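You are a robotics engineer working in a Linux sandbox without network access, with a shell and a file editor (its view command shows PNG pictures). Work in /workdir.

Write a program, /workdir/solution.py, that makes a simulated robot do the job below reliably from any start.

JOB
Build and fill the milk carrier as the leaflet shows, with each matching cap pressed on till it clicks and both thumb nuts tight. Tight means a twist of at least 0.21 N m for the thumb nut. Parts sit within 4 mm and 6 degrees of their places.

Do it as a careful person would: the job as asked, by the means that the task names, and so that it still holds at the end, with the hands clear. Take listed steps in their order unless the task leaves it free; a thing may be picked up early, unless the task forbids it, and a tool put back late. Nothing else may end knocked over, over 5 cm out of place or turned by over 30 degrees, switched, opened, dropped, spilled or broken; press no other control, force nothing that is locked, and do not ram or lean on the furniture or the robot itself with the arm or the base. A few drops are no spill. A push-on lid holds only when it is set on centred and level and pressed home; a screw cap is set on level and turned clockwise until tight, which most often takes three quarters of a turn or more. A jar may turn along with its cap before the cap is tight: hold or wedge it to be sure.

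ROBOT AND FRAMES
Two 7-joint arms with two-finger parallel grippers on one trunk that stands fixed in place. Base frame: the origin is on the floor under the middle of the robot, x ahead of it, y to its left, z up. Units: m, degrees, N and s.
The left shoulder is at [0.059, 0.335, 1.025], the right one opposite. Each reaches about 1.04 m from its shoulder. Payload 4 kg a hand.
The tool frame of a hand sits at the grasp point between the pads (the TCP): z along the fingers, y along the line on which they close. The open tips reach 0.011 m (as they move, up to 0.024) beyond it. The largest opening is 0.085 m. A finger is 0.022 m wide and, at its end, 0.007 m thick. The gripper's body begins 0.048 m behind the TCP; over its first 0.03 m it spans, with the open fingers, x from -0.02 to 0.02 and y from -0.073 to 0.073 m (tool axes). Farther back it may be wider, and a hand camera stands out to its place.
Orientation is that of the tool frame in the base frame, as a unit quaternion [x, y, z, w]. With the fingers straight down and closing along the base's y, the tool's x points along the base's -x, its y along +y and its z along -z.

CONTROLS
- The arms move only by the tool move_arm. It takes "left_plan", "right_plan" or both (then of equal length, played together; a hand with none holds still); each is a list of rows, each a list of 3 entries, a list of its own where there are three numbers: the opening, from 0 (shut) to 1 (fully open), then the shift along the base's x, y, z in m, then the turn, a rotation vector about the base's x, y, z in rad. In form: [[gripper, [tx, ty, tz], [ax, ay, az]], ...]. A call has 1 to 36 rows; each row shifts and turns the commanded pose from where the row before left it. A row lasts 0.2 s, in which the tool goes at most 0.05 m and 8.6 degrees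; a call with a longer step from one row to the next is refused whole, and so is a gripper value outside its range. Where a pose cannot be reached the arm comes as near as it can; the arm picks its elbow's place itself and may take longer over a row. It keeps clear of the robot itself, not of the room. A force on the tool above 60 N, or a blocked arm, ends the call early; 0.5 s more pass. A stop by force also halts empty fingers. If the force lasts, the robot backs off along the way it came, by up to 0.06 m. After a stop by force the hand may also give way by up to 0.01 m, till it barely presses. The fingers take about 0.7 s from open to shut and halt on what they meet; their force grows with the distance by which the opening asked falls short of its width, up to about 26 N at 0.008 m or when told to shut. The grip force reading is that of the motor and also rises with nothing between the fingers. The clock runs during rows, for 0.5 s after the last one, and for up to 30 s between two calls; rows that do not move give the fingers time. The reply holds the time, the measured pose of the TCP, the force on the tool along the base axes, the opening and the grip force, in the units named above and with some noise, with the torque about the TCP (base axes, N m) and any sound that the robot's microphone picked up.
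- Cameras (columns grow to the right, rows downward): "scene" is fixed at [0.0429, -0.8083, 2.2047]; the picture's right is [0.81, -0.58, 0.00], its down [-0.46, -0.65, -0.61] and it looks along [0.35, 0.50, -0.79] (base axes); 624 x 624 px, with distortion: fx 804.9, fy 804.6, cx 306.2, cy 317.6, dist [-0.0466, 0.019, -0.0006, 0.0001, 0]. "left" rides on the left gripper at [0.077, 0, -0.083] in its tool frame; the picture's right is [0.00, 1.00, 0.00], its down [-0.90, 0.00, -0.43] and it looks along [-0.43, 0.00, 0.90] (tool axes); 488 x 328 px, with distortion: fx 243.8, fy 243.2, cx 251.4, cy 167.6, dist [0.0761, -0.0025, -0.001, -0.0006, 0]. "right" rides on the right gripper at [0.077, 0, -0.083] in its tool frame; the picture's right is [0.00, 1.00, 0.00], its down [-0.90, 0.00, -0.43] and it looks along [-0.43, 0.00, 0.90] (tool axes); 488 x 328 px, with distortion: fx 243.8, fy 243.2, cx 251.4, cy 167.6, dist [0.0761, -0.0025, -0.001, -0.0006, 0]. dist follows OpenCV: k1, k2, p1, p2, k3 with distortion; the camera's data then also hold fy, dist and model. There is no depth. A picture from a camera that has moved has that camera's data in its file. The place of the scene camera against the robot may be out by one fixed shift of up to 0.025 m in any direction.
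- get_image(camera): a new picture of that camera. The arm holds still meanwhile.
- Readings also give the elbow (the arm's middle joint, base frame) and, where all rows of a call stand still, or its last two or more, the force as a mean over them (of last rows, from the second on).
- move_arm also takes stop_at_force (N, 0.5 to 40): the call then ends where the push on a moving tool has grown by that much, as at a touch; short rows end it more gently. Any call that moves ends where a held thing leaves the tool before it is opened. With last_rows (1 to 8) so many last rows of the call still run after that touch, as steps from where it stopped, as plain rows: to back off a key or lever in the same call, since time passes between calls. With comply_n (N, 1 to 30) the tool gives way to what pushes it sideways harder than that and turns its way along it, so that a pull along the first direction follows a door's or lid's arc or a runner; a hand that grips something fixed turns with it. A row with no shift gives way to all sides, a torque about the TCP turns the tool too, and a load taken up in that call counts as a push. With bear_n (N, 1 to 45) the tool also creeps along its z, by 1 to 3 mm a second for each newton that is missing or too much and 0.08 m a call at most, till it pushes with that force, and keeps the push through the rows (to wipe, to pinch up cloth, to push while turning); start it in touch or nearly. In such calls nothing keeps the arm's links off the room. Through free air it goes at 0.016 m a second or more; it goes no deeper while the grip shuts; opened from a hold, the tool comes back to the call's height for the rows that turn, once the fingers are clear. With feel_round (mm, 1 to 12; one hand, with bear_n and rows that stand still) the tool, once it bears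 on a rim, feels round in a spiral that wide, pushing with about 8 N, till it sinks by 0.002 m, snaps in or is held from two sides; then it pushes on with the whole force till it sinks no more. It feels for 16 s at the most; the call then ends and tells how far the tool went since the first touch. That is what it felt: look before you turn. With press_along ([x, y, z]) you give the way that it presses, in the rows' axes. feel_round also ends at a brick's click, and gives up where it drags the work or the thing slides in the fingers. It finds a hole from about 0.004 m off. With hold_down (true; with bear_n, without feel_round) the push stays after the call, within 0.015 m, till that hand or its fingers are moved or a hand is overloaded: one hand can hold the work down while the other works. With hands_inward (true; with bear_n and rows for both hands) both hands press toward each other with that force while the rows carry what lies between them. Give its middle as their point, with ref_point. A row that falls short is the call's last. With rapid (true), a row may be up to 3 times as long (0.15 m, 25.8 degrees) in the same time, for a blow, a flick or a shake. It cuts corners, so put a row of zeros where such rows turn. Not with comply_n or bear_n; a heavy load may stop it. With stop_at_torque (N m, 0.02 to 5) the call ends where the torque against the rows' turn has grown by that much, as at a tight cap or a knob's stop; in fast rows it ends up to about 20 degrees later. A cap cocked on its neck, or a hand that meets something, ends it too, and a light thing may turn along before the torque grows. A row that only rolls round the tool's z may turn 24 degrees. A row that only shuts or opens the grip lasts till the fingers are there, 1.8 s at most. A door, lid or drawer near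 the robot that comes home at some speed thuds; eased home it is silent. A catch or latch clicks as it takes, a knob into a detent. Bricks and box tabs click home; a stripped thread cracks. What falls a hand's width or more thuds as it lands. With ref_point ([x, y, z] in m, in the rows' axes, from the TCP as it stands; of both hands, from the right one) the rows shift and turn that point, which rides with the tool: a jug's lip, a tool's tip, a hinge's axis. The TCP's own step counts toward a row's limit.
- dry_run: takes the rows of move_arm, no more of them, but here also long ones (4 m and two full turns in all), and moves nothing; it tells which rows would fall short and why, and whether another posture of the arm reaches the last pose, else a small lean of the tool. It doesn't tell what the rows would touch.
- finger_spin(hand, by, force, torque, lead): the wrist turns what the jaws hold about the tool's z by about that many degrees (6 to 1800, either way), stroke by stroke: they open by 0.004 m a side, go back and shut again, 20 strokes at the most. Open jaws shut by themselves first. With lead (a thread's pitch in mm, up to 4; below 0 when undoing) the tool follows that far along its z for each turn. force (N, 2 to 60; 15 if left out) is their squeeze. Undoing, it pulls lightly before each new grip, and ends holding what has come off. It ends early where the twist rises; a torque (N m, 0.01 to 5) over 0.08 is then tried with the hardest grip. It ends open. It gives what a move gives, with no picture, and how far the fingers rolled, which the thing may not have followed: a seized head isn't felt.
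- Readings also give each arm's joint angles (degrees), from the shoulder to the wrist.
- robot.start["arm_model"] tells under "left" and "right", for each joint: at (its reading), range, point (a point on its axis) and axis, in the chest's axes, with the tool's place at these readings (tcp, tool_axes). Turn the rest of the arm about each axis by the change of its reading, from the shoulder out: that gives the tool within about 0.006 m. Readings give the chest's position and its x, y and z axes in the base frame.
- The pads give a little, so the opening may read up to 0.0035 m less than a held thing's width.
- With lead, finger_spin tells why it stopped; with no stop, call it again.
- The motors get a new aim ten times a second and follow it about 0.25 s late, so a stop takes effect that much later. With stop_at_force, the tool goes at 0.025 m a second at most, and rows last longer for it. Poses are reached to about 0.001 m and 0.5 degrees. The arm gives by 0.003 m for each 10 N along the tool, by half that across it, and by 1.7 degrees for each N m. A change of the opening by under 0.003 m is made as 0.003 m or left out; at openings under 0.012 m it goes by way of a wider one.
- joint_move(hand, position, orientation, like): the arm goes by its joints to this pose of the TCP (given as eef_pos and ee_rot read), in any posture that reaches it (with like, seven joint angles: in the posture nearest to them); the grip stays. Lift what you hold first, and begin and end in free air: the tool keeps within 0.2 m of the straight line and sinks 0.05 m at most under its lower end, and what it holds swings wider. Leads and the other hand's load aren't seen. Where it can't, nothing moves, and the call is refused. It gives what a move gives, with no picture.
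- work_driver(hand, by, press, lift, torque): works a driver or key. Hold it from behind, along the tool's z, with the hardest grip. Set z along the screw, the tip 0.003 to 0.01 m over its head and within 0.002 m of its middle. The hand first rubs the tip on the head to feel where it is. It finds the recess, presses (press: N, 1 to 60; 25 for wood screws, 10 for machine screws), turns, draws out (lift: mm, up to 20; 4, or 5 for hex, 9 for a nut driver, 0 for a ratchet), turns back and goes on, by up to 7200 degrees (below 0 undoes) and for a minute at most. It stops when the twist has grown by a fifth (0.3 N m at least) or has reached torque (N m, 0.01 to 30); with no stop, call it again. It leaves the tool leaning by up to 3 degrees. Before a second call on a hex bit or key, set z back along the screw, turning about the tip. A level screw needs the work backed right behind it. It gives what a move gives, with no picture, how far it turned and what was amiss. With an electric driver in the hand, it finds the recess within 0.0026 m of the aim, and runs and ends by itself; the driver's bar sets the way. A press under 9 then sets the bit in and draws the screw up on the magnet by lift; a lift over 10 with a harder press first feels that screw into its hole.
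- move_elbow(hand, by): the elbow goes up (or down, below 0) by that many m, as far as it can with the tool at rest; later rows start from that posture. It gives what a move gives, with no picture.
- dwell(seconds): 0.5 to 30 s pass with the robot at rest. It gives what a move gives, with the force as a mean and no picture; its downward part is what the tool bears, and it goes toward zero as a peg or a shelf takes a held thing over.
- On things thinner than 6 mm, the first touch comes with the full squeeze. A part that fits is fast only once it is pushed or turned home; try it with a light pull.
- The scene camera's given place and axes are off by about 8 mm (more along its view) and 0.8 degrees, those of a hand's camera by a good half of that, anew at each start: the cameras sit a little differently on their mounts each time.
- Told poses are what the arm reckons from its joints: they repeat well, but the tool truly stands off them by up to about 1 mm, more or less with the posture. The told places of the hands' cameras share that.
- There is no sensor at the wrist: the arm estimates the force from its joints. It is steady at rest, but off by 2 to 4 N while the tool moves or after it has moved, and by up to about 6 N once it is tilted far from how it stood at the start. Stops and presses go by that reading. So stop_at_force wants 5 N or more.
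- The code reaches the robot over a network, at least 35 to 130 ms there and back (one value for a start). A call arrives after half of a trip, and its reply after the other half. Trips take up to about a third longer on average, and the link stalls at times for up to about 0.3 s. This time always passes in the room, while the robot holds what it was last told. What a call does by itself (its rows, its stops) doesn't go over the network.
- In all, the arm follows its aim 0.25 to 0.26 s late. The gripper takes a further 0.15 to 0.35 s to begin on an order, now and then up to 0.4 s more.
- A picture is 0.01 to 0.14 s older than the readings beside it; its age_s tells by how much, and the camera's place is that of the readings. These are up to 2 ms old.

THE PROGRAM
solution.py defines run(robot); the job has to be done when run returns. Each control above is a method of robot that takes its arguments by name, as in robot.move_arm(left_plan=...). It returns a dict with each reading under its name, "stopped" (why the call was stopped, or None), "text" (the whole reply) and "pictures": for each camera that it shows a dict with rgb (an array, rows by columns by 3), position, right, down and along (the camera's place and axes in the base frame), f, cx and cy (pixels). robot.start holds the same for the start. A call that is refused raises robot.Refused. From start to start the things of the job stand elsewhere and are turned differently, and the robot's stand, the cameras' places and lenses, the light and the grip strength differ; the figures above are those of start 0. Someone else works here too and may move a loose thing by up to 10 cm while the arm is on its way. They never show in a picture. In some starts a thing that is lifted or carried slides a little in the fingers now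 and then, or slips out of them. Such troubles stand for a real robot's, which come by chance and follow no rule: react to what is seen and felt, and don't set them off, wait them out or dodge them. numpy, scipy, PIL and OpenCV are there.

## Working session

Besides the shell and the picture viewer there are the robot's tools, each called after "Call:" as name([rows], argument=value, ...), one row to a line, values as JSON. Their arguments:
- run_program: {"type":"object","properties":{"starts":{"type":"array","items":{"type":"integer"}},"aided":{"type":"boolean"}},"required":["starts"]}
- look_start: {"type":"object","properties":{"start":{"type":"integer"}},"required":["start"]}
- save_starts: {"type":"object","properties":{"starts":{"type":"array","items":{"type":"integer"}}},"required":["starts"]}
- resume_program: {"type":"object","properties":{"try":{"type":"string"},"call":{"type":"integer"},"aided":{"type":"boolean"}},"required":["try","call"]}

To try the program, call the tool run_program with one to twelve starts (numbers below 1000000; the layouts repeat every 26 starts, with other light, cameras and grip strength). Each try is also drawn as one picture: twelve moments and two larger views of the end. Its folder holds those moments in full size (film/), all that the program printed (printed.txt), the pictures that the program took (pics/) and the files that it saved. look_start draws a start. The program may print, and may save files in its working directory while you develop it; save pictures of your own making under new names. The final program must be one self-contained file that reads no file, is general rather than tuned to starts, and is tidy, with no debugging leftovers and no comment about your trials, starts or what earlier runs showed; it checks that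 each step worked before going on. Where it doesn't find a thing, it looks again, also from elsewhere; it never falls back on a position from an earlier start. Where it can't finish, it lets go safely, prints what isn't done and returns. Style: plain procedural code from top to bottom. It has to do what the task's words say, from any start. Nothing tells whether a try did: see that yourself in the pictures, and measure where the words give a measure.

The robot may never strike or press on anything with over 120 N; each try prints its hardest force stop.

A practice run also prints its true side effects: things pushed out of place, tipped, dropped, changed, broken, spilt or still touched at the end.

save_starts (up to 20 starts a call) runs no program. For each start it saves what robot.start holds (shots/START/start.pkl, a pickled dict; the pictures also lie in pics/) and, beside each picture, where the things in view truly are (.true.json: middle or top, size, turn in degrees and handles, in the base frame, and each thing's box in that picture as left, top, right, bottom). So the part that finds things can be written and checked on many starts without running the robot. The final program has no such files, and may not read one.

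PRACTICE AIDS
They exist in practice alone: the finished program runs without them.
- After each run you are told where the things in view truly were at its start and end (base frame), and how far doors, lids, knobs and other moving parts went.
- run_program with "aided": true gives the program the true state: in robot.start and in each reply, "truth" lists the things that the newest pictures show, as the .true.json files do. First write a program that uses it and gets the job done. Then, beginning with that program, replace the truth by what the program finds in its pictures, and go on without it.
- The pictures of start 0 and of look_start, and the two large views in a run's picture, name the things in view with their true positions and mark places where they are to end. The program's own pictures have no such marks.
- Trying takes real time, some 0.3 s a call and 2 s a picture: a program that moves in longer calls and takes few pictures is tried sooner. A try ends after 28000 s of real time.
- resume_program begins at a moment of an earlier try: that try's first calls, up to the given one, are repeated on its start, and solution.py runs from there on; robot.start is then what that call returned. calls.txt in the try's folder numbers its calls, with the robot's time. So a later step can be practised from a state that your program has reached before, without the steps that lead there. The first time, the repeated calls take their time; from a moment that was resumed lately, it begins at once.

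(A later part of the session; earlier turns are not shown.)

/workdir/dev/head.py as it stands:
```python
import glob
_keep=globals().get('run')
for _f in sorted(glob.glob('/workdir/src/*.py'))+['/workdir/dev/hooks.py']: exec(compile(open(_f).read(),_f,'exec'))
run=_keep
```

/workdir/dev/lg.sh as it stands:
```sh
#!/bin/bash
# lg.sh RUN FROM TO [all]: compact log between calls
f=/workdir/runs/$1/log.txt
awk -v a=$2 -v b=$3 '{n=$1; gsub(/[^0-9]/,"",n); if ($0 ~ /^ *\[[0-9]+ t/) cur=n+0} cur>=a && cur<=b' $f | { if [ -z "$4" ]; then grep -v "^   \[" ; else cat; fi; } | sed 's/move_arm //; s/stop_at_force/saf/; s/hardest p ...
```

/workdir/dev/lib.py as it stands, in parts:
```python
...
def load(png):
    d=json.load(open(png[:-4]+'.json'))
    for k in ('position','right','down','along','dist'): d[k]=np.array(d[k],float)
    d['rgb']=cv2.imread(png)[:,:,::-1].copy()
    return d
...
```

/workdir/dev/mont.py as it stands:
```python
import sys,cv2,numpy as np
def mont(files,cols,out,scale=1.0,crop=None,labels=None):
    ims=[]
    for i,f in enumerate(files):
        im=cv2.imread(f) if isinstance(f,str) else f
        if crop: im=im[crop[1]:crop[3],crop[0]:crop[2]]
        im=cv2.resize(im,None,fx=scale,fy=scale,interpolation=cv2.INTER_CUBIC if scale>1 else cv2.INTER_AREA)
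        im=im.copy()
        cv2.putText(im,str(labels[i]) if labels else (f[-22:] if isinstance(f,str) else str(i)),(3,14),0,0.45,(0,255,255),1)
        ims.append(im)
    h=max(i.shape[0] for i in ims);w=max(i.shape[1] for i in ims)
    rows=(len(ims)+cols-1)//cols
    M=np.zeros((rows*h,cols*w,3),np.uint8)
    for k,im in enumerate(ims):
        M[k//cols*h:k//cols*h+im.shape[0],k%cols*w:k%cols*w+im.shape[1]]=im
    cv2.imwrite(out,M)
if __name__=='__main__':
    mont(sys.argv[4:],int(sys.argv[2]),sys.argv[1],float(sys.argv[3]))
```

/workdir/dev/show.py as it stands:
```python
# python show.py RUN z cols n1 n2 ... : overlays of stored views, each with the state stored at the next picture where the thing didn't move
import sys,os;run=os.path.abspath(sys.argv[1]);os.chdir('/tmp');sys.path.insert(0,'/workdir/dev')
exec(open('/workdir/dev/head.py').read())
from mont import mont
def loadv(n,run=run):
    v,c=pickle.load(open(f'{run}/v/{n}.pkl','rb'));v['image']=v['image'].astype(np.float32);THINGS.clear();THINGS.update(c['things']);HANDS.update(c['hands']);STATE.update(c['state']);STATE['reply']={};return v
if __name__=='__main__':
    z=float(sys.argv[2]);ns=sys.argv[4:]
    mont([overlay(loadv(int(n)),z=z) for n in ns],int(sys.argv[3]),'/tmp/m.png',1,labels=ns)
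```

```bash
cd /workdir; cat dev/inject.py dev/i1.py; cat dev/hooks.py | head -150
```

```text
# deliberate releases during carries, to practise the recovery
INJ={'due':False}
def release_on(side,path,rows):
    hand=HANDS[side];rows=min(rows,len(path)-1);full=np.vstack([hand['aim'],path[:rows+3]]);plan_=rows_for(side,full)
    w=max(hand['hold'].width+0.005,0.0125)
    for r in plan_[rows-1:]: r[0]=w/WIDEST
    take_reply(STATE['robot'].move_arm(**{side+'_plan':plan_}));hand['aim']=read_pose(side);name=hand['holds']
    THINGS[name]['at']=frame_of(full[min(rows+1,len(full)-1)])@hand['grip'];hand['holds']=None;hand['opening']=w
    raise Dropped(name,side)
_follow=follow
def follow(side,path):
    if INJ['due'] and HANDS[side]['holds']:
        INJ['due']=False;release_on(side,path,int(INJDICE.integers(3,13)))
    return _follow(side,path)
INJDICE=np.random.default_rng(0)
def seed_from(robot):
    global INJDICE
    INJDICE=np.random.default_rng(int(abs(robot.start['pictures']['scene']['position'][0])*1e6))
class Enough(BaseException): pass
MODE={}
_sp=seat_part
def seat_part(k,*a):
    if k not in MODE['upto'] and not (k in PLAIN and any(THINGS[n]['at'][2,2]<0.999 for n in members('rack') if THINGS[n]['kind']==k)):
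        if k not in PLAIN or not any(THINGS[n]['at'][2,2]<0.999 for n in members('rack')): raise Enough
    INJ['due']=k in MODE['kinds'];t=STATE['reply']['clock']
    try: _sp(k,*a)
    except Trouble: snap('scene');raise Enough
    if k in MODE['kinds']: print('OK',k,round(STATE['reply']['clock']-t))
_run2=run
def run(robot):
    seed_from(robot)
    if INJDICE.random()<0.62: MODE.update(kinds=['end board'],upto=['end board'])
    else: MODE.update(kinds=['long divider','side board','short divider'],upto=['end board','long divider','side board','short divider'])
    try: _run2(robot)
    except Enough: print('end',CALLS)
# development hooks, exec'd after src in the same namespace
import time,pickle,os,sys,traceback
np.set_printoptions(precision=4,suppress=True,linewidth=200)
LOG=open('log.txt','w',buffering=1)
MINWALL=[9];CALLS=[0];PICS=[0];VIEWS=[]
def log(*a): print(f"[{CALLS[0]} t{STATE['reply'].get('clock',0):.0f} p{PICS[0]}]",*a,file=LOG)
def r3(x,n=1): return np.round(np.asarray(x,float),n).tolist()
def fr(f): return f"{r3(f[:3,3]*1000)} rot{r3(Rotation.from_matrix(f[:3,:3]).as_rotvec()/DEG)}"
class Spy:
    def __init__(s,r): s._r=r;s.start=r.start;s.Refused=r.Refused
    def __getattr__(s,n):
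        f=getattr(s._r,n)
        def g(**k):
            try: rep=f(**k)
            except s.Refused as e: log('REFUSED',n,str(e)[:300]);print('REF',n,CALLS[0]);raise
            CALLS[0]+=1;CPU[n]=CPU.get(n,0)+1
            if n=='get_image': PICS[0]+=1
            elif n=='dry_run': pass
            else:
                opts={a:(r3(b,0) if a=='like' else b) for a,b in k.items() if 'plan' not in a and a not in ('position','orientation')};sides=[h for h in SIDES if h+'_plan' in k or k.get('hand')==h]
                extra={a:b for a,b in rep.items() if not a.startswith(('left','right','chest')) and a not in('text','pictures','truth','clock','stopped')}
                for h in sides:
                    w=''
                    if 'table' in THINGS: w=-placed(np.linalg.inv(THINGS['table']['at']),rep[h+'_elbow'])[1];MINWALL[0]=min(MINWALL[0],w);w=f"wall {w:.2f}"
                    print(f"   [{CALLS[0]} t{rep['clock']:.0f}] {n} {h} {len(k.get(h+'_plan',[]))} {opts} pos{r3(np.array(rep[h+'_eef_pos'])*1000)} F{r3(rep[h+'_ft_force'])} op{rep[h+'_opening']*1000:.1f} j{[round(a) for a in rep[h+'_joint angles']]} ez{rep[h+'_elbow'][2]:.2f} {w} {(rep['stopped'] or '')[:75]} {({a:b for a,b in extra.items() if not a.startswith('stopped')}) or ''}",file=LOG)
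            if 'truth' in rep: STATE['truth']=rep['truth']
            return rep
        return g
def overlay(v,names=None,z=2):
    im=cv2.resize(np.clip(v['image'][:,:,::-1]*1.2,0,255).astype(np.uint8),None,fx=z,fy=z,interpolation=cv2.INTER_CUBIC)
    for n in names or THINGS:
        s=trace(v,n,0.001)
        if not s: continue
        pl,w=peaks(s,np.zeros(len(s['pixels'])),1.5)
        for p,a,b in zip(s['pixels'],pl,w):
            cv2.circle(im,tuple((((p+.5)*z-.5)*16).astype(int).tolist()),14,(0,255,0) if b>.3 and abs(a)<.8 else (255,0,255),-1,cv2.LINE_AA,4)
    return im
def state(full=False):
    import copy
    return copy.deepcopy({'things':THINGS,'hands':{s:dict(h,hold=h['hold'] and tuple(h['hold'])) for s,h in HANDS.items()},'state':{k:v for k,v in STATE.items() if k not in('robot','reply') and (full or k!='survey')},'calls':CALLS[0],'pics':PICS[0]})
def checkpoint(tag=''):
    os.makedirs('ck',exist_ok=True);pickle.dump(state(True),open(f'ck/{CALLS[0]}.pkl','wb'));log('CHECKPOINT',CALLS[0],tag)
def restore(robot,path):
    c=pickle.load(open(path,'rb'));STATE.clear();STATE.update(c['state'],robot=robot,reply=robot.start);THINGS.clear();THINGS.update(c['things']);HANDS.update({s:dict(h,hold=h.get('hold') and Hold(*h['hold'])) for s,h in c['hands'].items()});CALLS[0]=c['calls'];PICS[0]=c['pics'];STATE.setdefault('misses',0);[t.setdefault('doubts',0) for t in THINGS.values()]
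_snap=snap
def snap(camera):
    v=_snap(camera);v['n']=PICS[0];os.makedirs('v',exist_ok=True)
    pickle.dump((dict(v,image=v['image'].astype(np.uint8)),state()),open(f"v/{PICS[0]}.pkl",'wb'));return v
def wrap(name,before=None,after=None):
    if name not in globals(): return
    f=globals()[name]
    def g(*a,**k):
        c=before(*a,**k) if before else None;t=time.process_time()
        r=f(*a,**k)
        if after: after(r,c,time.process_time()-t,*a,**k)
        return r
    globals()[name]=g
def _al(r,c,t,name,views,span,*a,**k):
    if a and len(a[0])==1: return
    if name!='trial' and len(views)<4 and STATE.get('ceiling')==CRUISE: log('align',name,[v.get('n') for v in views],span,'share %.2f'%r[0],'sig',r3(r[1]*1000,2),'d',fr(np.linalg.inv(c)@THINGS[name]['at']))
wrap('align',lambda name,*a,**k:THINGS[name]['at'].copy(),_al)
wrap('search',None,lambda r,c,t,k,n,*a,**kw:log('search',k,n,[r3(w[:2,3]*1000,0) for w in r],'%.1fs'%t))
wrap('plan',None,lambda r,c,t,n,*a,**kw:CPU.update(plan=CPU.get('plan',0)+t))
STATE.setdefault('misses',0)
CPU={}
wrap('take',lambda n,r:log('TAKE',n,r['side'],round(r['merit']*1000,1),'grip',fr(r['grip']),'to',fr(r['way'][-1]) if 'way' in r else 'pass'),lambda r,*a:log('took',r))
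wrap('set_aside',lambda n,*a,**k:log('SET ASIDE',n),lambda *a,**k:checkpoint_here('aside'))
wrap('find_again',lambda n,*a:log('FIND AGAIN',n))
wrap('shift_floor',lambda g:log('SLIDE',fr(g)))
wrap('route',None,lambda r,c,t,*a:log('route %.1fs'%t) if t>1.5 else 0)
wrap('calibrate',None,lambda r,c,t,*a:log('mounts',[r3(HANDS[s]['mount']*1000) for s in SIDES]))
def truth_errors():
    out=[]
    for t in STATE.get('truth',STATE['robot'].start.get('truth',[])):
        for key,k in (('floor','floor'),('end b','end board'),('side b','side board'),('long','long divider'),('short','short divider'),('block','block'),('bottle','bottle'),('bar','bar'),('nut','nut')):
            if key in t['name']:
                c=[(placed(T['at'],[0,0.003 if k=='end board' else 0,0])[:2]-t['centre'][:2])*1000 for T in THINGS.values() if T['kind']==k]
                out.append(round(float(min(np.linalg.norm(c,axis=1))),1) if c else None)
    return out

def checkpoint_here(tag=''):
    take_reply(STATE['robot'].dwell(seconds=0.5));checkpoint(tag)
def guarded(f,*a):
    try: f(*a);return True
    except Exception:
        print('CRASH',traceback.format_exc()[-80:]);open("trace.txt","a").write(traceback.format_exc())
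        try: checkpoint_here('failed');snap('scene')
        except Exception: pass
wrap('seat_part',lambda k,s,*a:log('SEAT',k,fr(s)),lambda r,c,t,k,*a:checkpoint_here('seated '+k))
wrap('lower',None,lambda r,c,t,side,seat,*a:log('part',fr(np.linalg.inv(seat)@held_at(side))))
wrap('steer',None,lambda r,c,t,side,w:log('steered',fr(np.linalg.inv(w)@held_at(side))))

def _ll(r,c,t,side,view,ground=None):
    d=np.linalg.inv(c)@HANDS[side]['grip']
    if np.abs(d-np.eye(4)).max()>1e-6: log('SLID',HANDS[side]['holds'],fr(d),'grounded' if ground else '')
wrap('look_at_load',lambda side,*a:HANDS[side]['grip'].copy(),_ll)

def _rec(name,side):
    log('DROPPED',name,fr(THINGS[name]['at']),'floor',fr(THINGS['floor']['at']),STATE['reply'].get('heard'));print('DROP',name,CALLS[0],'z',round((THINGS[name]['at'][2,3]-TABLE)*1000));checkpoint_here('dropped');snap('scene')
wrap('recover',_rec)
wrap('withdraw',lambda *a:(log('WITHDRAW'),print('WD',CALLS[0])))
wrap('find_again',lambda n,*a:print('FA',n,CALLS[0]))
MERIT=[0]
wrap('likeliest',None,lambda r,*a:MERIT.__setitem__(0,r[1]))
def _lf(r,c,t,n,m,rad):
    r=r>FAINT;log('LOOKED',n,r,'merit %.2f'%MERIT[0],fr(THINGS[n]['at']),'views',c+1,PICS[0],'%.0fs'%t);pickle.dump((n,c+1,PICS[0],m,None),open(f'set{c+1}.pkl','wb'))
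    at=THINGS[n]['at'];print('LF',n,CALLS[0],'%.2f'%MERIT[0],f"tilt{np.degrees(np.arccos(np.clip(at[2,2],-1,1))):.0f} z{(lowest_of(boxes_of([n]))-TABLE)*1000:.0f}" if r else 'none')
wrap('look_for',lambda *a:PICS[0],_lf)
wrap('hand_over',lambda n,t:log('HAND OVER',n,t['side'],'at',fr(t['meeting']),'grip',fr(t['grip'])),lambda r,c,t,n,*a:(log('handed',r),print('HO',r,CALLS[0])))
wrap('plan_aside',None,lambda r,c,t,n,*a:log('plan aside',n,[g['side'] for g in r[0]],'%.0fs'%t))
wrap('close_on',None,lambda r,*a:r or print('MISS',CALLS[0]))
def crashlog(name):
    f=globals()[name]
    def g(*a):
        try: return f(*a)
        except Trouble: raise
        except Exception as e:
            if type(e).__name__!='Enough': print('CRASH',CALLS[0],repr(e)[:90]);open('trace.txt','a').write(traceback.format_exc());checkpoint('crash')
            raise
    globals()[name]=g
for _n in ('survey','make_room','build','clear_hands','complete'): crashlog(_n)
wrap('put_down',lambda s,w:log('PUT DOWN',fr(w)))
wrap('survey',None,lambda *a:checkpoint_here('survey'))
wrap('make_room',None,lambda *a:checkpoint_here('room'))
wrap('tighten',None,lambda r,c,t,n:log('TIGHT',n))
def _tr(s,*a):
    Exception.__init__(s,*a)
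    if type(s) in (Trouble,Blocked):
        print('TROUBLE',CALLS[0],str(a[0])[:70]);log('TROUBLE',a[0]);open('trace.txt','a').write(''.join(traceback.format_stack()[-14:]));checkpoint('trouble')
Trouble.__init__=_tr
wrap('drag',lambda n,s:log('DRAG',n,r3(s*1000),'from',fr(THINGS[n]['at']),'top',r3(top_of(n)*1000)),lambda r,c,t,n,s:r and print('DRAG',n,CALLS[0],r3(s*1000,0)))
wrap('find_leans',None,lambda r,c,t,*a:log('leans',[(k,round(np.degrees(np.arcsin((np.linalg.inv(THINGS['rack']['at'])@THINGS[k]['at'])[1,2])))) for k in members('rack') if THINGS[k]['at'][2,2]<0.999]))
```

```bash
cd /workdir; bash dev/lg.sh 040_start1 200 300 a | head -120
```

```text
   [200 t444] left 8 {} pos[737.7,350.4,995.7] F[2,1.5,-2.2] op14.3 j[-1,52,9,34,-11,88,31]   
[200 t444 p59] DROPPED end board 2 [761.4,354.5,837.2] rot[0.1,0.4,-19] floor [603.3,-0.1,756] rot[0,0,3.7] None
[201 t446 p59] CHECKPOINT 201 dropped
   [203 t447] left 2 {} pos[737.6,350.6,996] F[1.7,1.4,-1.7] op18.4 j[-1,52,9,34,-11,88,31]   
   [204 t448] left 5 {} pos[732.9,352.4,1036.1] F[-0.9,-0.3,-2.2] op18.4 j[-1,52,9,26,-11,96,30]   
   [205 t451] left 11 {} pos[669.8,351.7,1006.4] F[-0.8,-0.2,0.2] op0 j[8,27,16,84,-12,46,10]   
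   [207 t456] left 21 {} pos[702.5,386.5,1042.3] F[-0.3,0.3,-1.3] op0 j[8,41,42,57,-40,80,-124]   
   [209 t461] left 21 {} pos[641.9,350.9,989.8] F[0.2,1.2,0.4] op0 j[2,21,7,102,-8,24,8]   
   [211 t466] left 18 {} pos[735.9,306.6,1020.2] F[0.7,1,-1.5] op0 j[7,52,-8,33,22,90,108]   
   [213 t471] left 22 {} pos[721.7,353.5,1072.4] F[-0.3,0.7,-1.5] op0 j[-2,45,0,34,0,91,1]   
[214 t471 p65] leans [('long divider',-11),('side board 1',8)]
[214 t471 p65] LOOKED end board 2 True merit 0.22 [757.7,384.5,779] rot[-100.7,17.9,-14.5] views 61 65 33s
   [215 t503] left 4 {} pos[720.8,430.7,992.8] F[-0.1,1.5,-0.5] op0 j[-9,42,1,56,-1,68,1]   
   [217 t505] left 9 {} pos[758.2,389.2,993] F[2.4,-0.4,-1] op0 j[3,59,18,21,-4,95,-64]   
   [219 t508] left 9 {} pos[662.5,421.9,997.1] F[-0.4,-1.2,-1.2] op0 j[-10,25,-1,90,1,36,0]   
   [221 t512] left 12 {} pos[726,390,991] F[-1.5,-0.2,-1.8] op0 j[-6,61,-14,18,16,103,78]   
   [222 t514] left 6 {} pos[752.9,377,989.9] F[0.8,1.1,-1.6] op0 j[0,56,-12,31,26,89,106]   
   [224 t517] left 12 {} pos[726,408.2,992.5] F[0.7,0,-3.4] op0 j[-7,57,-10,25,12,97,48]   
   [225 t519] left 10 {} pos[736.7,433.2,995.9] F[1.3,-0.8,-0.1] op0 j[-10,49,-5,42,4,80,-1]   
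[226 t519 p70] leans [('long divider',-11),('side board 1',12)]
[226 t519 p70] LOOKED end board 2 True merit 0.29 [757.3,383.3,779.6] rot[-100.8,18.5,-14.9] views 66 70 45s
[226 t519 p70] SET ASIDE end board 2
[226 t519 p70] plan aside end board 2 ['left','right'] 9s
[226 t519 p70] TAKE end board 2 left 1.6 grip [-40,-19,-19.2] rot[-58.1,-58.1,-75.7] to pass
   [227 t552] left 9 {} pos[713.9,382.3,932.6] F[1.2,0.2,-1.8] op42.9 j[-1,53,6,43,-3,83,-64]   
   [229 t554] left 4 {} pos[713.7,381.2,841.8] F[0,0.4,-2] op42.9 j[-1,57,6,52,-3,70,-64]   
[230 t554 p72] align end board 2 [72] 0.003 share 0.59 d [0.7,-0.8,3.6] rot[0,0.7,0.2]
   [231 t556] left 10 {'saf': 8} pos[716.5,387.4,801.8] F[-0.6,1.2,-1.6] op42.9 j[-1,60,6,54,-3,66,-63]   
   [232 t558] left 2 {} pos[717,387.2,803.2] F[-0.2,1.4,0.5] op0 j[-1,60,6,54,-3,66,-63]   
   [233 t559] left 2 {} pos[716.9,387.2,802.3] F[-1.9,1.5,-1.2] op31.3 j[-1,60,6,54,-3,66,-63]   
   [234 t561] left 5 {} pos[715.8,385.5,842.5] F[-1.9,0.3,-3.2] op30.8 j[-1,57,6,52,-3,70,-63]   
   [235 t564] left 12 {} pos[723.3,431.8,1004.6] F[-0.2,1.3,-0.1] op0 j[-12,43,-7,53,5,71,-2]   
   [236 t565] left 3 {} pos[723.3,432.1,1004.5] F[-1,1.6,-0.3] op0 j[-12,43,-7,53,5,71,-2]   
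   [238 t568] left 9 {} pos[753,370.9,999.6] F[0.4,0.9,-0.7] op0 j[7,56,13,29,6,90,-68]   
   [240 t570] left 9 {} pos[637.1,419.4,995.7] F[-0.1,0.4,0.3] op0 j[-20,21,-15,101,13,26,-10]   
   [242 t574] left 12 {} pos[671.1,357.5,974.8] F[0.7,1.7,1] op0 j[-19,38,-28,71,17,62,30]   
   [243 t577] left 12 {} pos[743.9,373,1002.5] F[1.4,-1.3,-1] op0 j[-1,59,-27,24,40,98,99]   
   [244 t578] left 2 {} pos[751,365.7,999] F[-0.2,1.2,-0.4] op0 j[-2,58,-28,28,40,94,102]   
   [246 t580] joint_move left 0 {'hand': 'left','like': [0,57,-20,28,34,93,104]} pos[751,366.1,998.9] F[1.3,0.2,-1.9] op0 j[0,57,-20,28,33,93,104]   
   [247 t581] joint_move left 0 {'hand': 'left','like': [1,56,-13,28,27,92,105]} pos[751.1,366.2,998.2] F[1.1,0.2,-1.9] op0 j[1,56,-13,28,28,92,105]   
   [248 t582] joint_move left 0 {'hand': 'left','like': [3,56,-5,28,21,91,107]} pos[750.8,366.2,998.3] F[0.8,-0.4,-1] op0 j[3,56,-6,28,22,91,107]   
   [249 t587] left 22 {} pos[740.7,435.1,1007.6] F[0.9,0.3,0.3] op0 j[-9,50,1,37,-1,83,1]   
[250 t587 p77] leans [('long divider',-11),('side board 1',12)]
[250 t587 p77] LOOKED end board 2 True merit 0.24 [748.1,389.9,778.7] rot[-100,21.7,-17.6] views 73 77 29s
[250 t587 p77] took False
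[250 t587 p77] plan aside end board 2 ['left','right'] 10s
[250 t587 p77] TAKE end board 2 left 2.7 grip [-40,-19,-19.2] rot[-58.1,-58.1,-75.7] to pass
   [251 t620] left 9 {} pos[704.8,390.6,932.4] F[0.9,0.1,-0.8] op42.9 j[0,51,12,48,-7,80,-57]   
   [253 t621] left 4 {} pos[704.7,390.3,841.5] F[0.5,0.1,-0.9] op42.9 j[1,55,12,56,-7,68,-57]   
[254 t621 p79] align end board 2 [79] 0.003 share 0.71 d [2.7,-0.4,2] rot[0,0.7,0.1]
   [255 t624] left 10 {'saf': 8} pos[708.8,394.4,800.7] F[0.5,-0.9,-2.1] op42.9 j[0,59,12,57,-8,63,-56]   
   [256 t625] left 2 {} pos[709.5,393.9,803.2] F[0.3,0.2,0.8] op0 j[0,58,12,57,-8,63,-56]   
   [257 t627] left 2 {} pos[708.7,394.9,801.8] F[1.6,0.7,-0.3] op30.8 j[0,58,11,57,-8,63,-56]   
   [258 t629] left 5 {} pos[707.8,392.6,841] F[0.4,0.4,-0.8] op30.8 j[0,56,12,55,-8,68,-56]   
   [259 t632] left 15 {} pos[719.1,435.3,1004.1] F[0.2,0.5,-0.6] op0 j[-10,42,-1,55,1,70,0]   
   [261 t635] left 9 {} pos[748.6,373.8,999.6] F[-0.5,1.1,-1.6] op0 j[9,54,19,32,1,88,-67]   
   [263 t638] left 9 {} pos[633,421.8,995] F[1.3,1.6,-0.1] op0 j[-16,21,-9,101,8,26,-6]   
   [265 t641] left 12 {} pos[634.2,452.2,1051.6] F[0.2,-0.5,-1.3] op0 j[-19,35,-17,58,12,81,58]   
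   [266 t644] left 12 {} pos[747.5,369.7,998.4] F[1.1,0.8,-1.6] op0 j[0,56,-18,31,31,91,104]   
   [268 t648] left 12 {} pos[714.9,407.2,1003.3] F[-0.4,1.5,-2.3] op0 j[-8,55,-15,28,16,97,46]   
   [269 t650] left 10 {} pos[736.4,437.7,1007.5] F[-0.4,0.5,-0.7] op0 j[-13,50,-12,39,9,82,-3]   
[270 t650 p84] leans [('long divider',-11),('side board 1',12)]
[270 t650 p84] LOOKED end board 2 True merit 0.24 [759.9,388.7,779.1] rot[-100.5,19.7,-16] views 80 84 30s
[270 t650 p84] took False
[270 t650 p84] plan aside end board 2 ['left','right'] 12s
[270 t650 p84] TAKE end board 2 left 3.1 grip [-40,-24.5,-19.2] rot[-58.1,-58.1,-75.7] to pass
   [271 t683] left 9 {} pos[717.1,388.6,932.2] F[1.5,-0.2,-2.8] op43.5 j[-3,54,1,42,2,83,-64]   
   [273 t684] left 3 {} pos[717.3,389,846.8] F[0.2,0,-1.6] op43.2 j[-3,57,2,51,2,71,-64]   
[274 t684 p86] align end board 2 [86] 0.003 share 0.63 d [0.4,-0.6,2.9] rot[0,1.1,0.2]
   [275 t687] left 10 {'saf': 8} pos[719.1,394.1,807.1] F[0.5,-1.4,0.4] op43.5 j[-4,60,1,53,2,66,-63]   
   [276 t689] left 2 {} pos[719.1,394.1,807.4] F[0.4,-1.4,0.4] op0 j[-4,60,1,53,2,66,-63]   
   [277 t690] left 2 {} pos[719.1,394.1,807.4] F[0.5,-1.4,0.4] op30.8 j[-4,60,1,53,2,66,-63]   
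   [278 t692] left 5 {} pos[718.2,392.5,846.9] F[1,-1.2,-1.8] op30.8 j[-4,57,1,51,2,70,-63]   
   [279 t695] left 12 {} pos[727.5,436.8,1004.1] F[-1.2,0.9,-0.3] op0 j[-15,44,-13,51,10,72,-4]   
   [280 t696] left 3 {} pos[727.7,436.3,1004.3] F[-0.8,0.8,0.1] op0 j[-14,44,-13,51,10,72,-4]   
   [282 t699] left 9 {} pos[757.1,374.9,999.9] F[1.5,0.9,-0.2] op0 j[5,57,7,26,11,91,-69]   
   [284 t702] left 9 {} pos[641.3,423.6,995.5] F[2.2,1.2,-0.3] op0 j[-24,23,-20,100,17,27,-14]   
   [286 t703] joint_move left 0 {'hand': 'left','like': [-20,22,-14,100,12,26,-9]} pos[641.4,423.3,995.3] F[2.5,0.8,-0.6] op0 j[-20,22,-14,100,12,26,-9]   
   [287 t704] joint_move left 0 {'hand': 'left','like': [-16,21,-9,100,6,26,-5]} pos[641.4,423.3,995.5] F[2.6,0.8,-0.7] op0 j[-16,22,-8,100,6,26,-5]   
   [288 t705] joint_move left 0 {'hand': 'left','like': [-12,21,-3,100,1,26,0]} pos[641.3,423.7,995.5] F[1.1,2,-1.4] op0 j[-11,21,-2,100,1,26,0]   
   [289 t706] joint_move left 0 {'hand': 'left','like': [-8,21,3,100,-4,26,5]} pos[641.4,423.4,995.5] F[1,1.4,-0.6] op0 j[-9,21,1,100,-2,26,3]   
   [290 t707] joint_move left 0 {'hand': 'left','like': [-3,21,8,100,-10,26,9]} pos[641.4,423.4,995.5] F[1.4,1.2,-0.6] op0 j[-5,21,7,100,-8,26,8]   
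   [291 t710] left 12 {} pos[682.7,429.4,993] F[-0.7,0.2,-0.9] op0 j[-12,39,-6,61,4,69,62]   
   [292 t713] left 11 {} pos[756.3,370.7,998.1] F[0.7,0.8,-1.6] op0 j[2,57,-7,26,23,92,108]   
   [294 t716] left 12 {} pos[723.3,409,1004.2] F[-0.8,-0.4,-1.9] op0 j[-6,57,-6,23,8,99,48]   
   [295 t719] left 10 {} pos[744.7,439.1,1007.4] F[0.6,0.7,0.2] op0 j[-10,51,-1,36,1,84,0]   
[296 t719 p91] leans [('long divider',-8),('side board 1',12)]
[296 t719 p91] LOOKED end board 2 True merit 0.29 [759.7,388.6,778.3] rot[-100.1,20.1,-16.4] views 87 91 32s
[296 t719 p91] took False
[296 t719 p91] plan aside end board 2 ['left','right'] 11s
[296 t719 p91] TAKE end board 2 left 6.5 grip [-40,-19.3,-25] rot[-46.7,-46.7,-80.9] to pass
   [297 t751] left 9 {} pos[710.1,372.6,935.2] F[-0.9,0.1,-1.2] op42.9 j[13,48,20,58,3,68,-68]   
   [299 t753] left 4 {} pos[709.8,373.5,839.9] F[1.4,-0.1,-1.2] op42.9 j[13,53,19,66,2,56,-71]   
[300 t753 p93] align end board 2 [93] 0.003 share 0.72 d [1.7,-0.4,1.8] rot[0,-0.2,0]
```

```bash
cd /workdir; python3 dev/show.py runs/040_start1 1.5 3 66 67 68 71 72 79; for s in 1 2 15 21 10; do echo "== $s"; grep -E "TAKE|took|DROPPED|LOOKED|HAND OVER|handed|TROUBLE|DRAG|PUT DOWN" runs/040_start$s/log.txt | cut -c1-150 | tail -22; done
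```

```text
== 1
[250 t587 p77] TAKE end board 2 left 2.7 grip [-40.0, -19.0, -19.2] rot[-58.1, -58.1, -75.7] to pass
[270 t650 p84] LOOKED end board 2 True merit 0.24 [759.9, 388.7, 779.1] rot[-100.5, 19.7, -16.0] views 80 84 30s
[270 t650 p84] took False
[270 t650 p84] TAKE end board 2 left 3.1 grip [-40.0, -24.5, -19.2] rot[-58.1, -58.1, -75.7] to pass
[296 t719 p91] LOOKED end board 2 True merit 0.29 [759.7, 388.6, 778.3] rot[-100.1, 20.1, -16.4] views 87 91 32s
[296 t719 p91] took False
[296 t719 p91] TAKE end board 2 left 6.5 grip [-40.0, -19.3, -25.0] rot[-46.7, -46.7, -80.9] to pass
[317 t786 p98] LOOKED end board 2 True merit 0.29 [759.7, 388.3, 778.9] rot[-100.3, 20.2, -16.4] views 94 98 34s
[317 t786 p98] took False
[317 t786 p98] TAKE end board 2 left 7.1 grip [-40.0, -23.0, -19.2] rot[-58.1, -58.1, -75.7] to pass
[342 t855 p105] LOOKED end board 2 True merit 0.28 [760.1, 388.7, 778.4] rot[-100.2, 19.9, -16.2] views 101 105 37s
[342 t855 p105] took False
[342 t855 p105] TAKE end board 2 left 3.8 grip [-40.0, -23.0, -19.2] rot[-58.1, -58.1, -75.7] to pass
[364 t921 p112] LOOKED end board 2 True merit 0.29 [759.6, 388.9, 778.8] rot[-100.3, 20.2, -16.4] views 108 112 36s
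[364 t921 p112] took False
[364 t921 p112] TAKE end board 2 left 1.6 grip [-40.0, -17.0, -28.3] rot[-35.2, -35.2, -84.9] to pass
[385 t986 p119] LOOKED end board 2 True merit 0.29 [759.5, 388.7, 778.9] rot[-100.3, 20.4, -16.5] views 115 119 34s
[385 t986 p119] took False
[385 t986 p119] TAKE end board 2 left 4.1 grip [-40.0, -17.0, -33.8] rot[-35.2, -35.2, -84.9] to pass
[410 t1055 p126] LOOKED end board 2 True merit 0.31 [759.7, 388.2, 778.0] rot[-100.0, 20.1, -16.4] views 122 126 33s
[410 t1055 p126] took False
[410 t1055 p126] TROUBLE the end board could not be moved to a better place
== 2
[158 t326 p49] LOOKED end board 1 True merit 0.27 [705.2, 304.1, 782.6] rot[-103.0, 7.0, -5.5] views 45 49 31s
[176 t379 p54] LOOKED end board 1 True merit 0.33 [705.4, 303.8, 782.6] rot[-103.0, 6.9, -5.5] views 50 54 53s
[176 t379 p54] TAKE end board 1 left 1.9 grip [-40.0, -17.0, -13.0] rot[-69.3, -69.3, -69.3] to pass
[200 t449 p61] LOOKED end board 1 True merit 0.34 [705.3, 304.0, 782.4] rot[-102.9, 6.9, -5.5] views 57 61 32s
[200 t449 p61] took False
[200 t449 p61] TAKE end board 1 left 3.5 grip [40.0, -17.0, -13.0] rot[-69.3, -69.3, -69.3] to pass
[208 t492 p63] took True
[208 t492 p63] HAND OVER end board 1 right at [641.5, 219.7, 862.3] rot[6.7, 95.4, -141.0] grip [-26.6, 0.0, 136.7] rot[179.8, 0.0, 9.4]
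[243 t554 p65] PUT DOWN [704.0, 306.0, 782.4] rot[-102.8, 8.3, -6.6]
[266 t608 p71] LOOKED end board 1 True merit 0.33 [706.2, 304.2, 782.3] rot[-102.8, 7.8, -6.2] views 67 71 31s
[266 t608 p71] handed False
[266 t608 p71] TAKE end board 1 left 4.9 grip [-40.0, -21.0, -13.0] rot[-69.3, 69.3, 69.3] to pass
[284 t665 p78] LOOKED end board 1 True merit 0.32 [705.8, 304.5, 782.5] rot[-102.9, 8.1, -6.4] views 74 78 33s
[284 t665 p78] took False
[284 t665 p78] TAKE end board 1 left 4.7 grip [-40.0, -17.0, -13.0] rot[-69.3, 69.3, 69.3] to pass
[295 t710 p80] took True
[295 t710 p80] HAND OVER end board 1 right at [806.6, -39.0, 790.0] rot[64.9, 62.0, -141.2] grip [-41.5, 0.0, 136.4] rot[177.8, 0.0, 28.2]
[311 t748 p82] PUT DOWN [706.3, 304.2, 782.5] rot[-102.9, 7.1, -5.6]
[317 t769 p82] DROPPED end board 1 [666.2, 211.9, 880.9] rot[-92.0, -19.6, 39.3] floor [603.8, -65.1, 756.0] rot[0.0, 0.0, 3.9] None
[334 t792 p88] LOOKED end board 1 False merit 0.04 [666.2, 211.9, 880.9] rot[-92.0, -19.6, 39.3] views 84 88 45s
[363 t868 p101] LOOKED end board 1 True merit 0.08 [507.9, 112.5, 852.1] rot[-90.5, 103.4, 63.1] views 97 101 41s
[375 t917 p103] TROUBLE the right arm was held up: fell short
== 15
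[157 t371 p44] TAKE end board 2 left -3.7 grip [40.0, -17.0, -28.3] rot[-35.2, 35.2, 84.9] to pass
[182 t442 p51] LOOKED end board 2 True merit 0.30 [254.2, 587.7, 762.7] rot[-83.6, -35.6, 23.3] views 47 51 29s
[182 t442 p51] took False
[182 t442 p51] TAKE end board 2 left -3.1 grip [40.0, -17.0, -26.8] rot[-35.2, 35.2, 84.9] to pass
[208 t514 p58] LOOKED end board 2 True merit 0.30 [254.0, 589.2, 762.4] rot[-83.5, -36.0, 24.1] views 54 58 26s
[208 t514 p58] took False
[208 t514 p58] TAKE end board 2 left -2.0 grip [40.0, -17.0, -28.3] rot[-35.2, 35.2, 84.9] to pass
[234 t586 p65] LOOKED end board 2 True merit 0.30 [254.2, 590.3, 762.7] rot[-83.2, -36.6, 24.4] views 61 65 32s
[234 t586 p65] took False
[234 t586 p65] TAKE end board 2 left 1.6 grip [40.0, -17.0, -33.8] rot[-35.2, 35.2, 84.9] to pass
[268 t670 p72] LOOKED end board 2 True merit 0.29 [254.6, 590.2, 763.0] rot[-83.1, -37.0, 24.5] views 68 72 32s
[268 t670 p72] took False
[268 t670 p72] TAKE end board 2 left 2.3 grip [40.0, -17.0, -33.8] rot[-35.2, 35.2, 84.9] to pass
[293 t741 p79] LOOKED end board 2 True merit 0.29 [255.6, 591.0, 763.1] rot[-83.0, -37.0, 24.4] views 75 79 35s
[293 t741 p79] took False
[293 t741 p79] TAKE end board 2 left -2.7 grip [40.0, -17.0, -26.8] rot[-35.2, 35.2, 84.9] to pass
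[314 t807 p86] LOOKED end board 2 True merit 0.30 [256.5, 592.2, 762.9] rot[-82.6, -38.2, 25.8] views 82 86 32s
[314 t807 p86] took False
[314 t807 p86] TAKE end board 2 left 0.4 grip [40.0, -17.0, -33.8] rot[-35.2, 35.2, 84.9] to pass
[336 t874 p93] LOOKED end board 2 True merit 0.30 [256.5, 592.5, 763.1] rot[-82.6, -38.1, 25.5] views 89 93 32s
[336 t874 p93] took False
[336 t874 p93] TROUBLE the end board could not be moved to a better place
== 21
[68 t130 p23] TAKE nut 2 right 15.9 grip [-1.5, -1.5, 26.5] rot[-164.4, -68.1, -7.2] to [742.4, -279.0, 740.0] rot[0.0, 0.0, -45.1]
[75 t142 p25] took True
[75 t142 p25] PUT DOWN [742.4, -279.0, 740.0] rot[0.0, 0.0, -45.1]
[109 t212 p34] TAKE end board 1 left 18.1 grip [-43.9, 0.0, 147.9] rot[176.1, 0.0, 37.4] to [609.9, 37.8, 756.0] rot[0.0, 0.0, 4.0]
[114 t223 p35] took True
[115 t226 p35] DROPPED end board 1 [743.6, 458.2, 840.6] rot[0.0, 0.0, -1.5] floor [603.5, 128.6, 756.0] rot[0.0, 0.0, 4.0] None
[130 t252 p41] LOOKED end board 1 True merit 0.26 [736.9, 459.6, 770.3] rot[0.0, -0.0, -1.9] views 37 41 32s
[130 t252 p41] TAKE end board 1 left 22.3 grip [-31.6, 0.0, 136.7] rot[179.8, 0.0, 9.4] to [609.9, 37.8, 756.0] rot[0.0, 0.0, 4.0]
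[135 t289 p42] took True
[157 t324 p46] TAKE end board 2 left 20.1 grip [-30.3, 0.0, 136.6] rot[0.0, 177.0, -0.0] to [597.9, 218.6, 756.0] rot[-0.0, -0.0, -176.1]
[162 t337 p47] took True
[163 t342 p47] DROPPED end board 2 [727.5, 414.1, 858.5] rot[-0.0, -0.1, -47.4] floor [604.1, 127.8, 756.0] rot[0.0, 0.0, 3.9] None
[177 t369 p53] LOOKED end board 2 True merit 0.13 [626.7, 528.4, 769.5] rot[-59.1, -99.9, 93.2] views 49 53 38s
[187 t414 p58] LOOKED end board 2 True merit 0.23 [626.3, 529.1, 771.3] rot[-59.5, -100.8, 93.0] views 54 58 37s
[187 t414 p58] TAKE end board 2 left 2.7 grip [40.0, -17.0, -13.0] rot[-69.3, 69.3, 69.3] to pass
[202 t465 p65] LOOKED end board 2 True merit 0.22 [626.0, 528.5, 770.8] rot[-59.9, -100.1, 93.6] views 61 65 40s
[202 t465 p65] took False
[202 t465 p65] TAKE end board 2 left 2.7 grip [40.0, -17.0, -13.0] rot[-69.3, 69.3, 69.3] to pass
[223 t525 p72] LOOKED end board 2 True merit 0.22 [623.5, 523.5, 770.5] rot[-64.8, -94.2, 88.6] views 68 72 33s
[223 t525 p72] took False
[223 t525 p72] TAKE end board 2 left 5.6 grip [48.1, 0.0, 171.3] rot[166.3, 0.0, -68.9] to [723.1, 141.1, 752.0] rot[0.0, 0.0, 89.9]
[251 t594 p72] TROUBLE the left arm was held up: stopped in row 3 (left hand): the arm was blocked (hand on something outside); the commanded pose is 
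== 10
[45 t87 p17] PUT DOWN [823.0, -459.3, 740.0] rot[-0.0, -0.0, -90.1]
[54 t106 p19] TAKE cap 4 left 15.9 grip [-1.7, 1.0, 25.3] rot[172.5, -46.2, 7.5] to [663.9, 400.8, 740.0] rot[0.0, 0.0, 29.9]
[62 t121 p21] took True
[62 t121 p21] PUT DOWN [663.9, 400.8, 740.0] rot[0.0, 0.0, 29.9]
[97 t189 p30] TAKE end board 2 left 18.1 grip [-43.9, 0.0, 147.9] rot[176.1, 0.0, 37.4] to [609.5, -173.9, 756.0] rot[0.0, 0.0, 3.9]
[108 t208 p31] took True
[109 t212 p31] DROPPED end board 2 [724.0, 319.5, 925.5] rot[-0.0, 0.2, 4.2] floor [603.2, -83.1, 756.0] rot[0.0, 0.0, 3.9] thud
[127 t244 p37] LOOKED end board 2 True merit 0.32 [701.1, 305.9, 773.1] rot[-96.6, -0.3, 0.3] views 33 37 32s
[139 t292 p42] LOOKED end board 2 True merit 0.27 [701.2, 304.9, 773.1] rot[-96.0, -0.3, 0.3] views 38 42 43s
[139 t292 p42] DRAG end board 2 [-42.4, 42.4] from [701.2, 304.9, 773.1] rot[-96.0, -0.3, 0.3] top [701.0, 344.7, 773.9]
[164 t365 p47] LOOKED end board 2 True merit 0.09 [700.6, 431.0, 765.9] rot[-32.6, -108.2, 108.2] views 43 47 39s
[177 t412 p52] LOOKED end board 2 False merit 0.07 [700.6, 431.0, 765.9] rot[-32.6, -108.2, 108.2] views 48 52 46s
[208 t489 p65] LOOKED end board 2 True merit 0.16 [671.7, 336.6, 779.1] rot[-101.9, -0.1, 0.1] views 61 65 41s
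[208 t489 p65] TAKE end board 2 left 1.9 grip [-40.0, -17.0, -13.0] rot[-69.3, 69.3, 69.3] to pass
[229 t550 p72] LOOKED end board 2 True merit 0.14 [650.8, 333.3, 770.2] rot[-95.5, 4.4, -4.0] views 68 72 39s
[229 t550 p72] took False
[229 t550 p72] TAKE end board 2 left 3.3 grip [-40.0, -21.0, -13.0] rot[-69.3, -69.3, -69.3] to pass
[236 t591 p74] took True
[236 t591 p74] HAND OVER end board 2 right at [576.5, -82.3, 817.6] rot[-45.9, -102.7, 115.5] grip [16.8, 0.0, 135.1] rot[173.9, 0.0, 46.6]
[246 t629 p75] handed True
[246 t629 p75] PUT DOWN [583.7, 180.9, 752.0] rot[0.0, 0.0, 89.9]
[269 t692 p78] TROUBLE the right arm was held up: fell short
```

View /tmp/m.png

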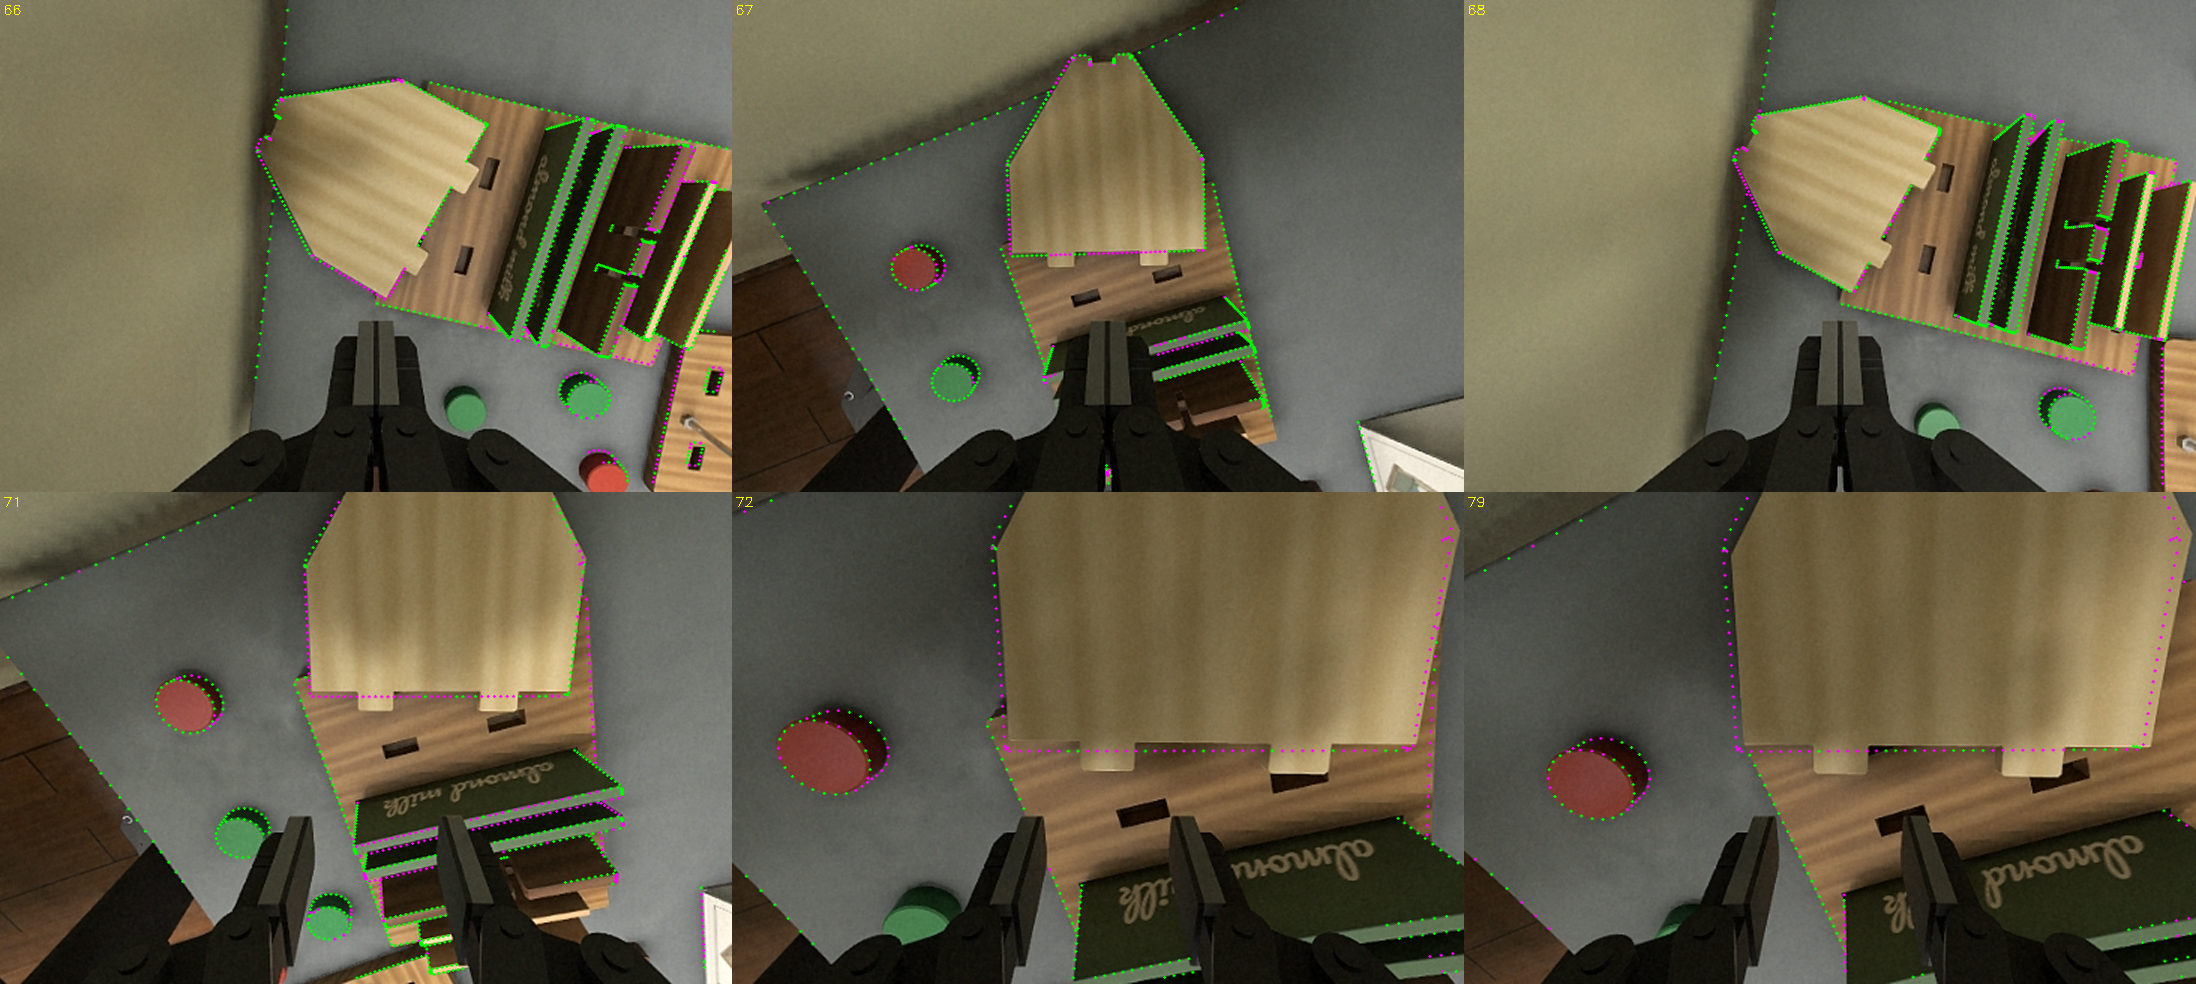

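```bash
cd /workdir; ls runs/040_start1 | head -30; ls runs/040_start1/pics | tail -5; python3 - <<'E'
import pickle,glob
for s,n in ((1,72),(1,86),(1,93),(15,53),(2,56),(2,63),(21,60),(10,67)):
    v,st=pickle.load(open(f'/workdir/runs/040_start{s}/v/{n}.pkl','rb'))
    print(s,n,[ (t['name'],t.get('centre'),{k:t[k] for k in t if k not in('name','centre','box')}) for t in st['state'].get('truth',[]) if 'end' in t['name'] or 'rack' in t['name']])
    print('   ',[(k,(T['at']@[0,0.003,0.077,1]).round(4)[:3]) for k,T in st['things'].items() if 'end' in k])
E
```

```text
calls.txt
ck
film
film.png
log.txt
pics
printed.txt
set101.pkl
set108.pkl
set115.pkl
set122.pkl
set30.pkl
set48.pkl
set61.pkl
set66.pkl
set73.pkl
set80.pkl
set87.pkl
set94.pkl
solution.py
trace.txt
v
454_left.png
456_left.json
456_left.png
457_scene.json
457_scene.png
1 72 [('end board', [0.784, 0.454, 0.758], {'size': [0.016, 0.166, 0.178], 'yaw': 85.0, 'tilt': 101, 'foot_top_z': [0.729, 0.788]}), ('end board', [0.609, -0.088, 0.833], {'size': [0.016, 0.166, 0.178], 'yaw': -86.0, 'tilt': 0, 'foot_top_z': [0.744, 0.922]})]
    [('end board 1', array([ 0.6092, -0.088 ,  0.833 ])), ('end board 2', array([0.7837, 0.4531, 0.7605]))]
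1 86 [('end board', [0.789, 0.458, 0.758], {'size': [0.016, 0.166, 0.178], 'yaw': 85.0, 'tilt': 101, 'foot_top_z': [0.728, 0.787]}), ('end board', [0.609, -0.088, 0.833], {'size': [0.016, 0.166, 0.178], 'yaw': -86.0, 'tilt': 0, 'foot_top_z': [0.744, 0.922]})]
    [('end board 1', array([ 0.6092, -0.088 ,  0.833 ])), ('end board 2', array([0.7882, 0.4579, 0.7603]))]
1 93 [('end board', [0.789, 0.458, 0.758], {'size': [0.016, 0.166, 0.178], 'yaw': 85.0, 'tilt': 101, 'foot_top_z': [0.728, 0.787]}), ('end board', [0.609, -0.088, 0.833], {'size': [0.016, 0.166, 0.178], 'yaw': -86.0, 'tilt': 0, 'foot_top_z': [0.744, 0.922]})]
    [('end board 1', array([ 0.6092, -0.088 ,  0.833 ])), ('end board 2', array([0.7886, 0.4576, 0.7599]))]
15 53 [('end board', [0.206, 0.649, 0.757], {'size': [0.016, 0.166, 0.178], 'yaw': -142.0, 'tilt': 90, 'foot_top_z': [0.737, 0.776]}), ('end board', [0.69, 0.374, 0.833], {'size': [0.016, 0.166, 0.178], 'yaw': 135.0, 'tilt': 0, 'foot_top_z': [0.744, 0.922]})]
    [('end board 1', array([0.6855, 0.3776, 0.833 ])), ('end board 2', array([0.2073, 0.6487, 0.7597]))]
2 56 [('end board', [0.609, -0.153, 0.833], {'size': [0.016, 0.166, 0.178], 'yaw': -86.0, 'tilt': 0, 'foot_top_z': [0.744, 0.922]}), ('end board', [0.715, 0.377, 0.762], {'size': [0.016, 0.166, 0.178], 'yaw': 92.0, 'tilt': 103, 'foot_top_z': [0.732, 0.793]})]
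    [('end board 1', array([0.7152, 0.3774, 0.7622])), ('end board 2', array([ 0.6097, -0.1529,  0.833 ]))]
2 63 [('end board', [0.609, -0.153, 0.833], {'size': [0.016, 0.166, 0.178], 'yaw': -86.0, 'tilt': 0, 'foot_top_z': [0.744, 0.922]}), ('end board', [0.715, 0.377, 0.762], {'size': [0.016, 0.166, 0.178], 'yaw': 92.0, 'tilt': 103, 'foot_top_z': [0.732, 0.793]})]
    [('end board 1', array([0.7152, 0.3776, 0.7621])), ('end board 2', array([ 0.6097, -0.1529,  0.833 ]))]
21 60 [('end board', [0.565, 0.485, 0.758], {'size': [0.016, 0.166, 0.178], 'yaw': -21.0, 'tilt': 95, 'foot_top_z': [0.732, 0.784]}), ('end board', [0.611, 0.04, 0.833], {'size': [0.016, 0.166, 0.178], 'yaw': -86.0, 'tilt': 0, 'foot_top_z': [0.744, 0.922]})]
    [('end board 1', array([0.6103, 0.0399, 0.833 ])), ('end board 2', array([0.5649, 0.4845, 0.7575]))]
10 67 [('end board', [0.671, 0.411, 0.761], {'size': [0.016, 0.166, 0.178], 'yaw': 94.0, 'tilt': 95, 'foot_top_z': [0.745, 0.777]}), ('end board', [0.727, 0.274, 0.835], {'size': [0.016, 0.166, 0.178], 'yaw': -86.0, 'tilt': 0, 'foot_top_z': [0.746, 0.924]})]
    [('end board 1', array([0.728 , 0.2747, 0.835 ])), ('end board 2', array([0.6715, 0.4113, 0.7603]))]
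```

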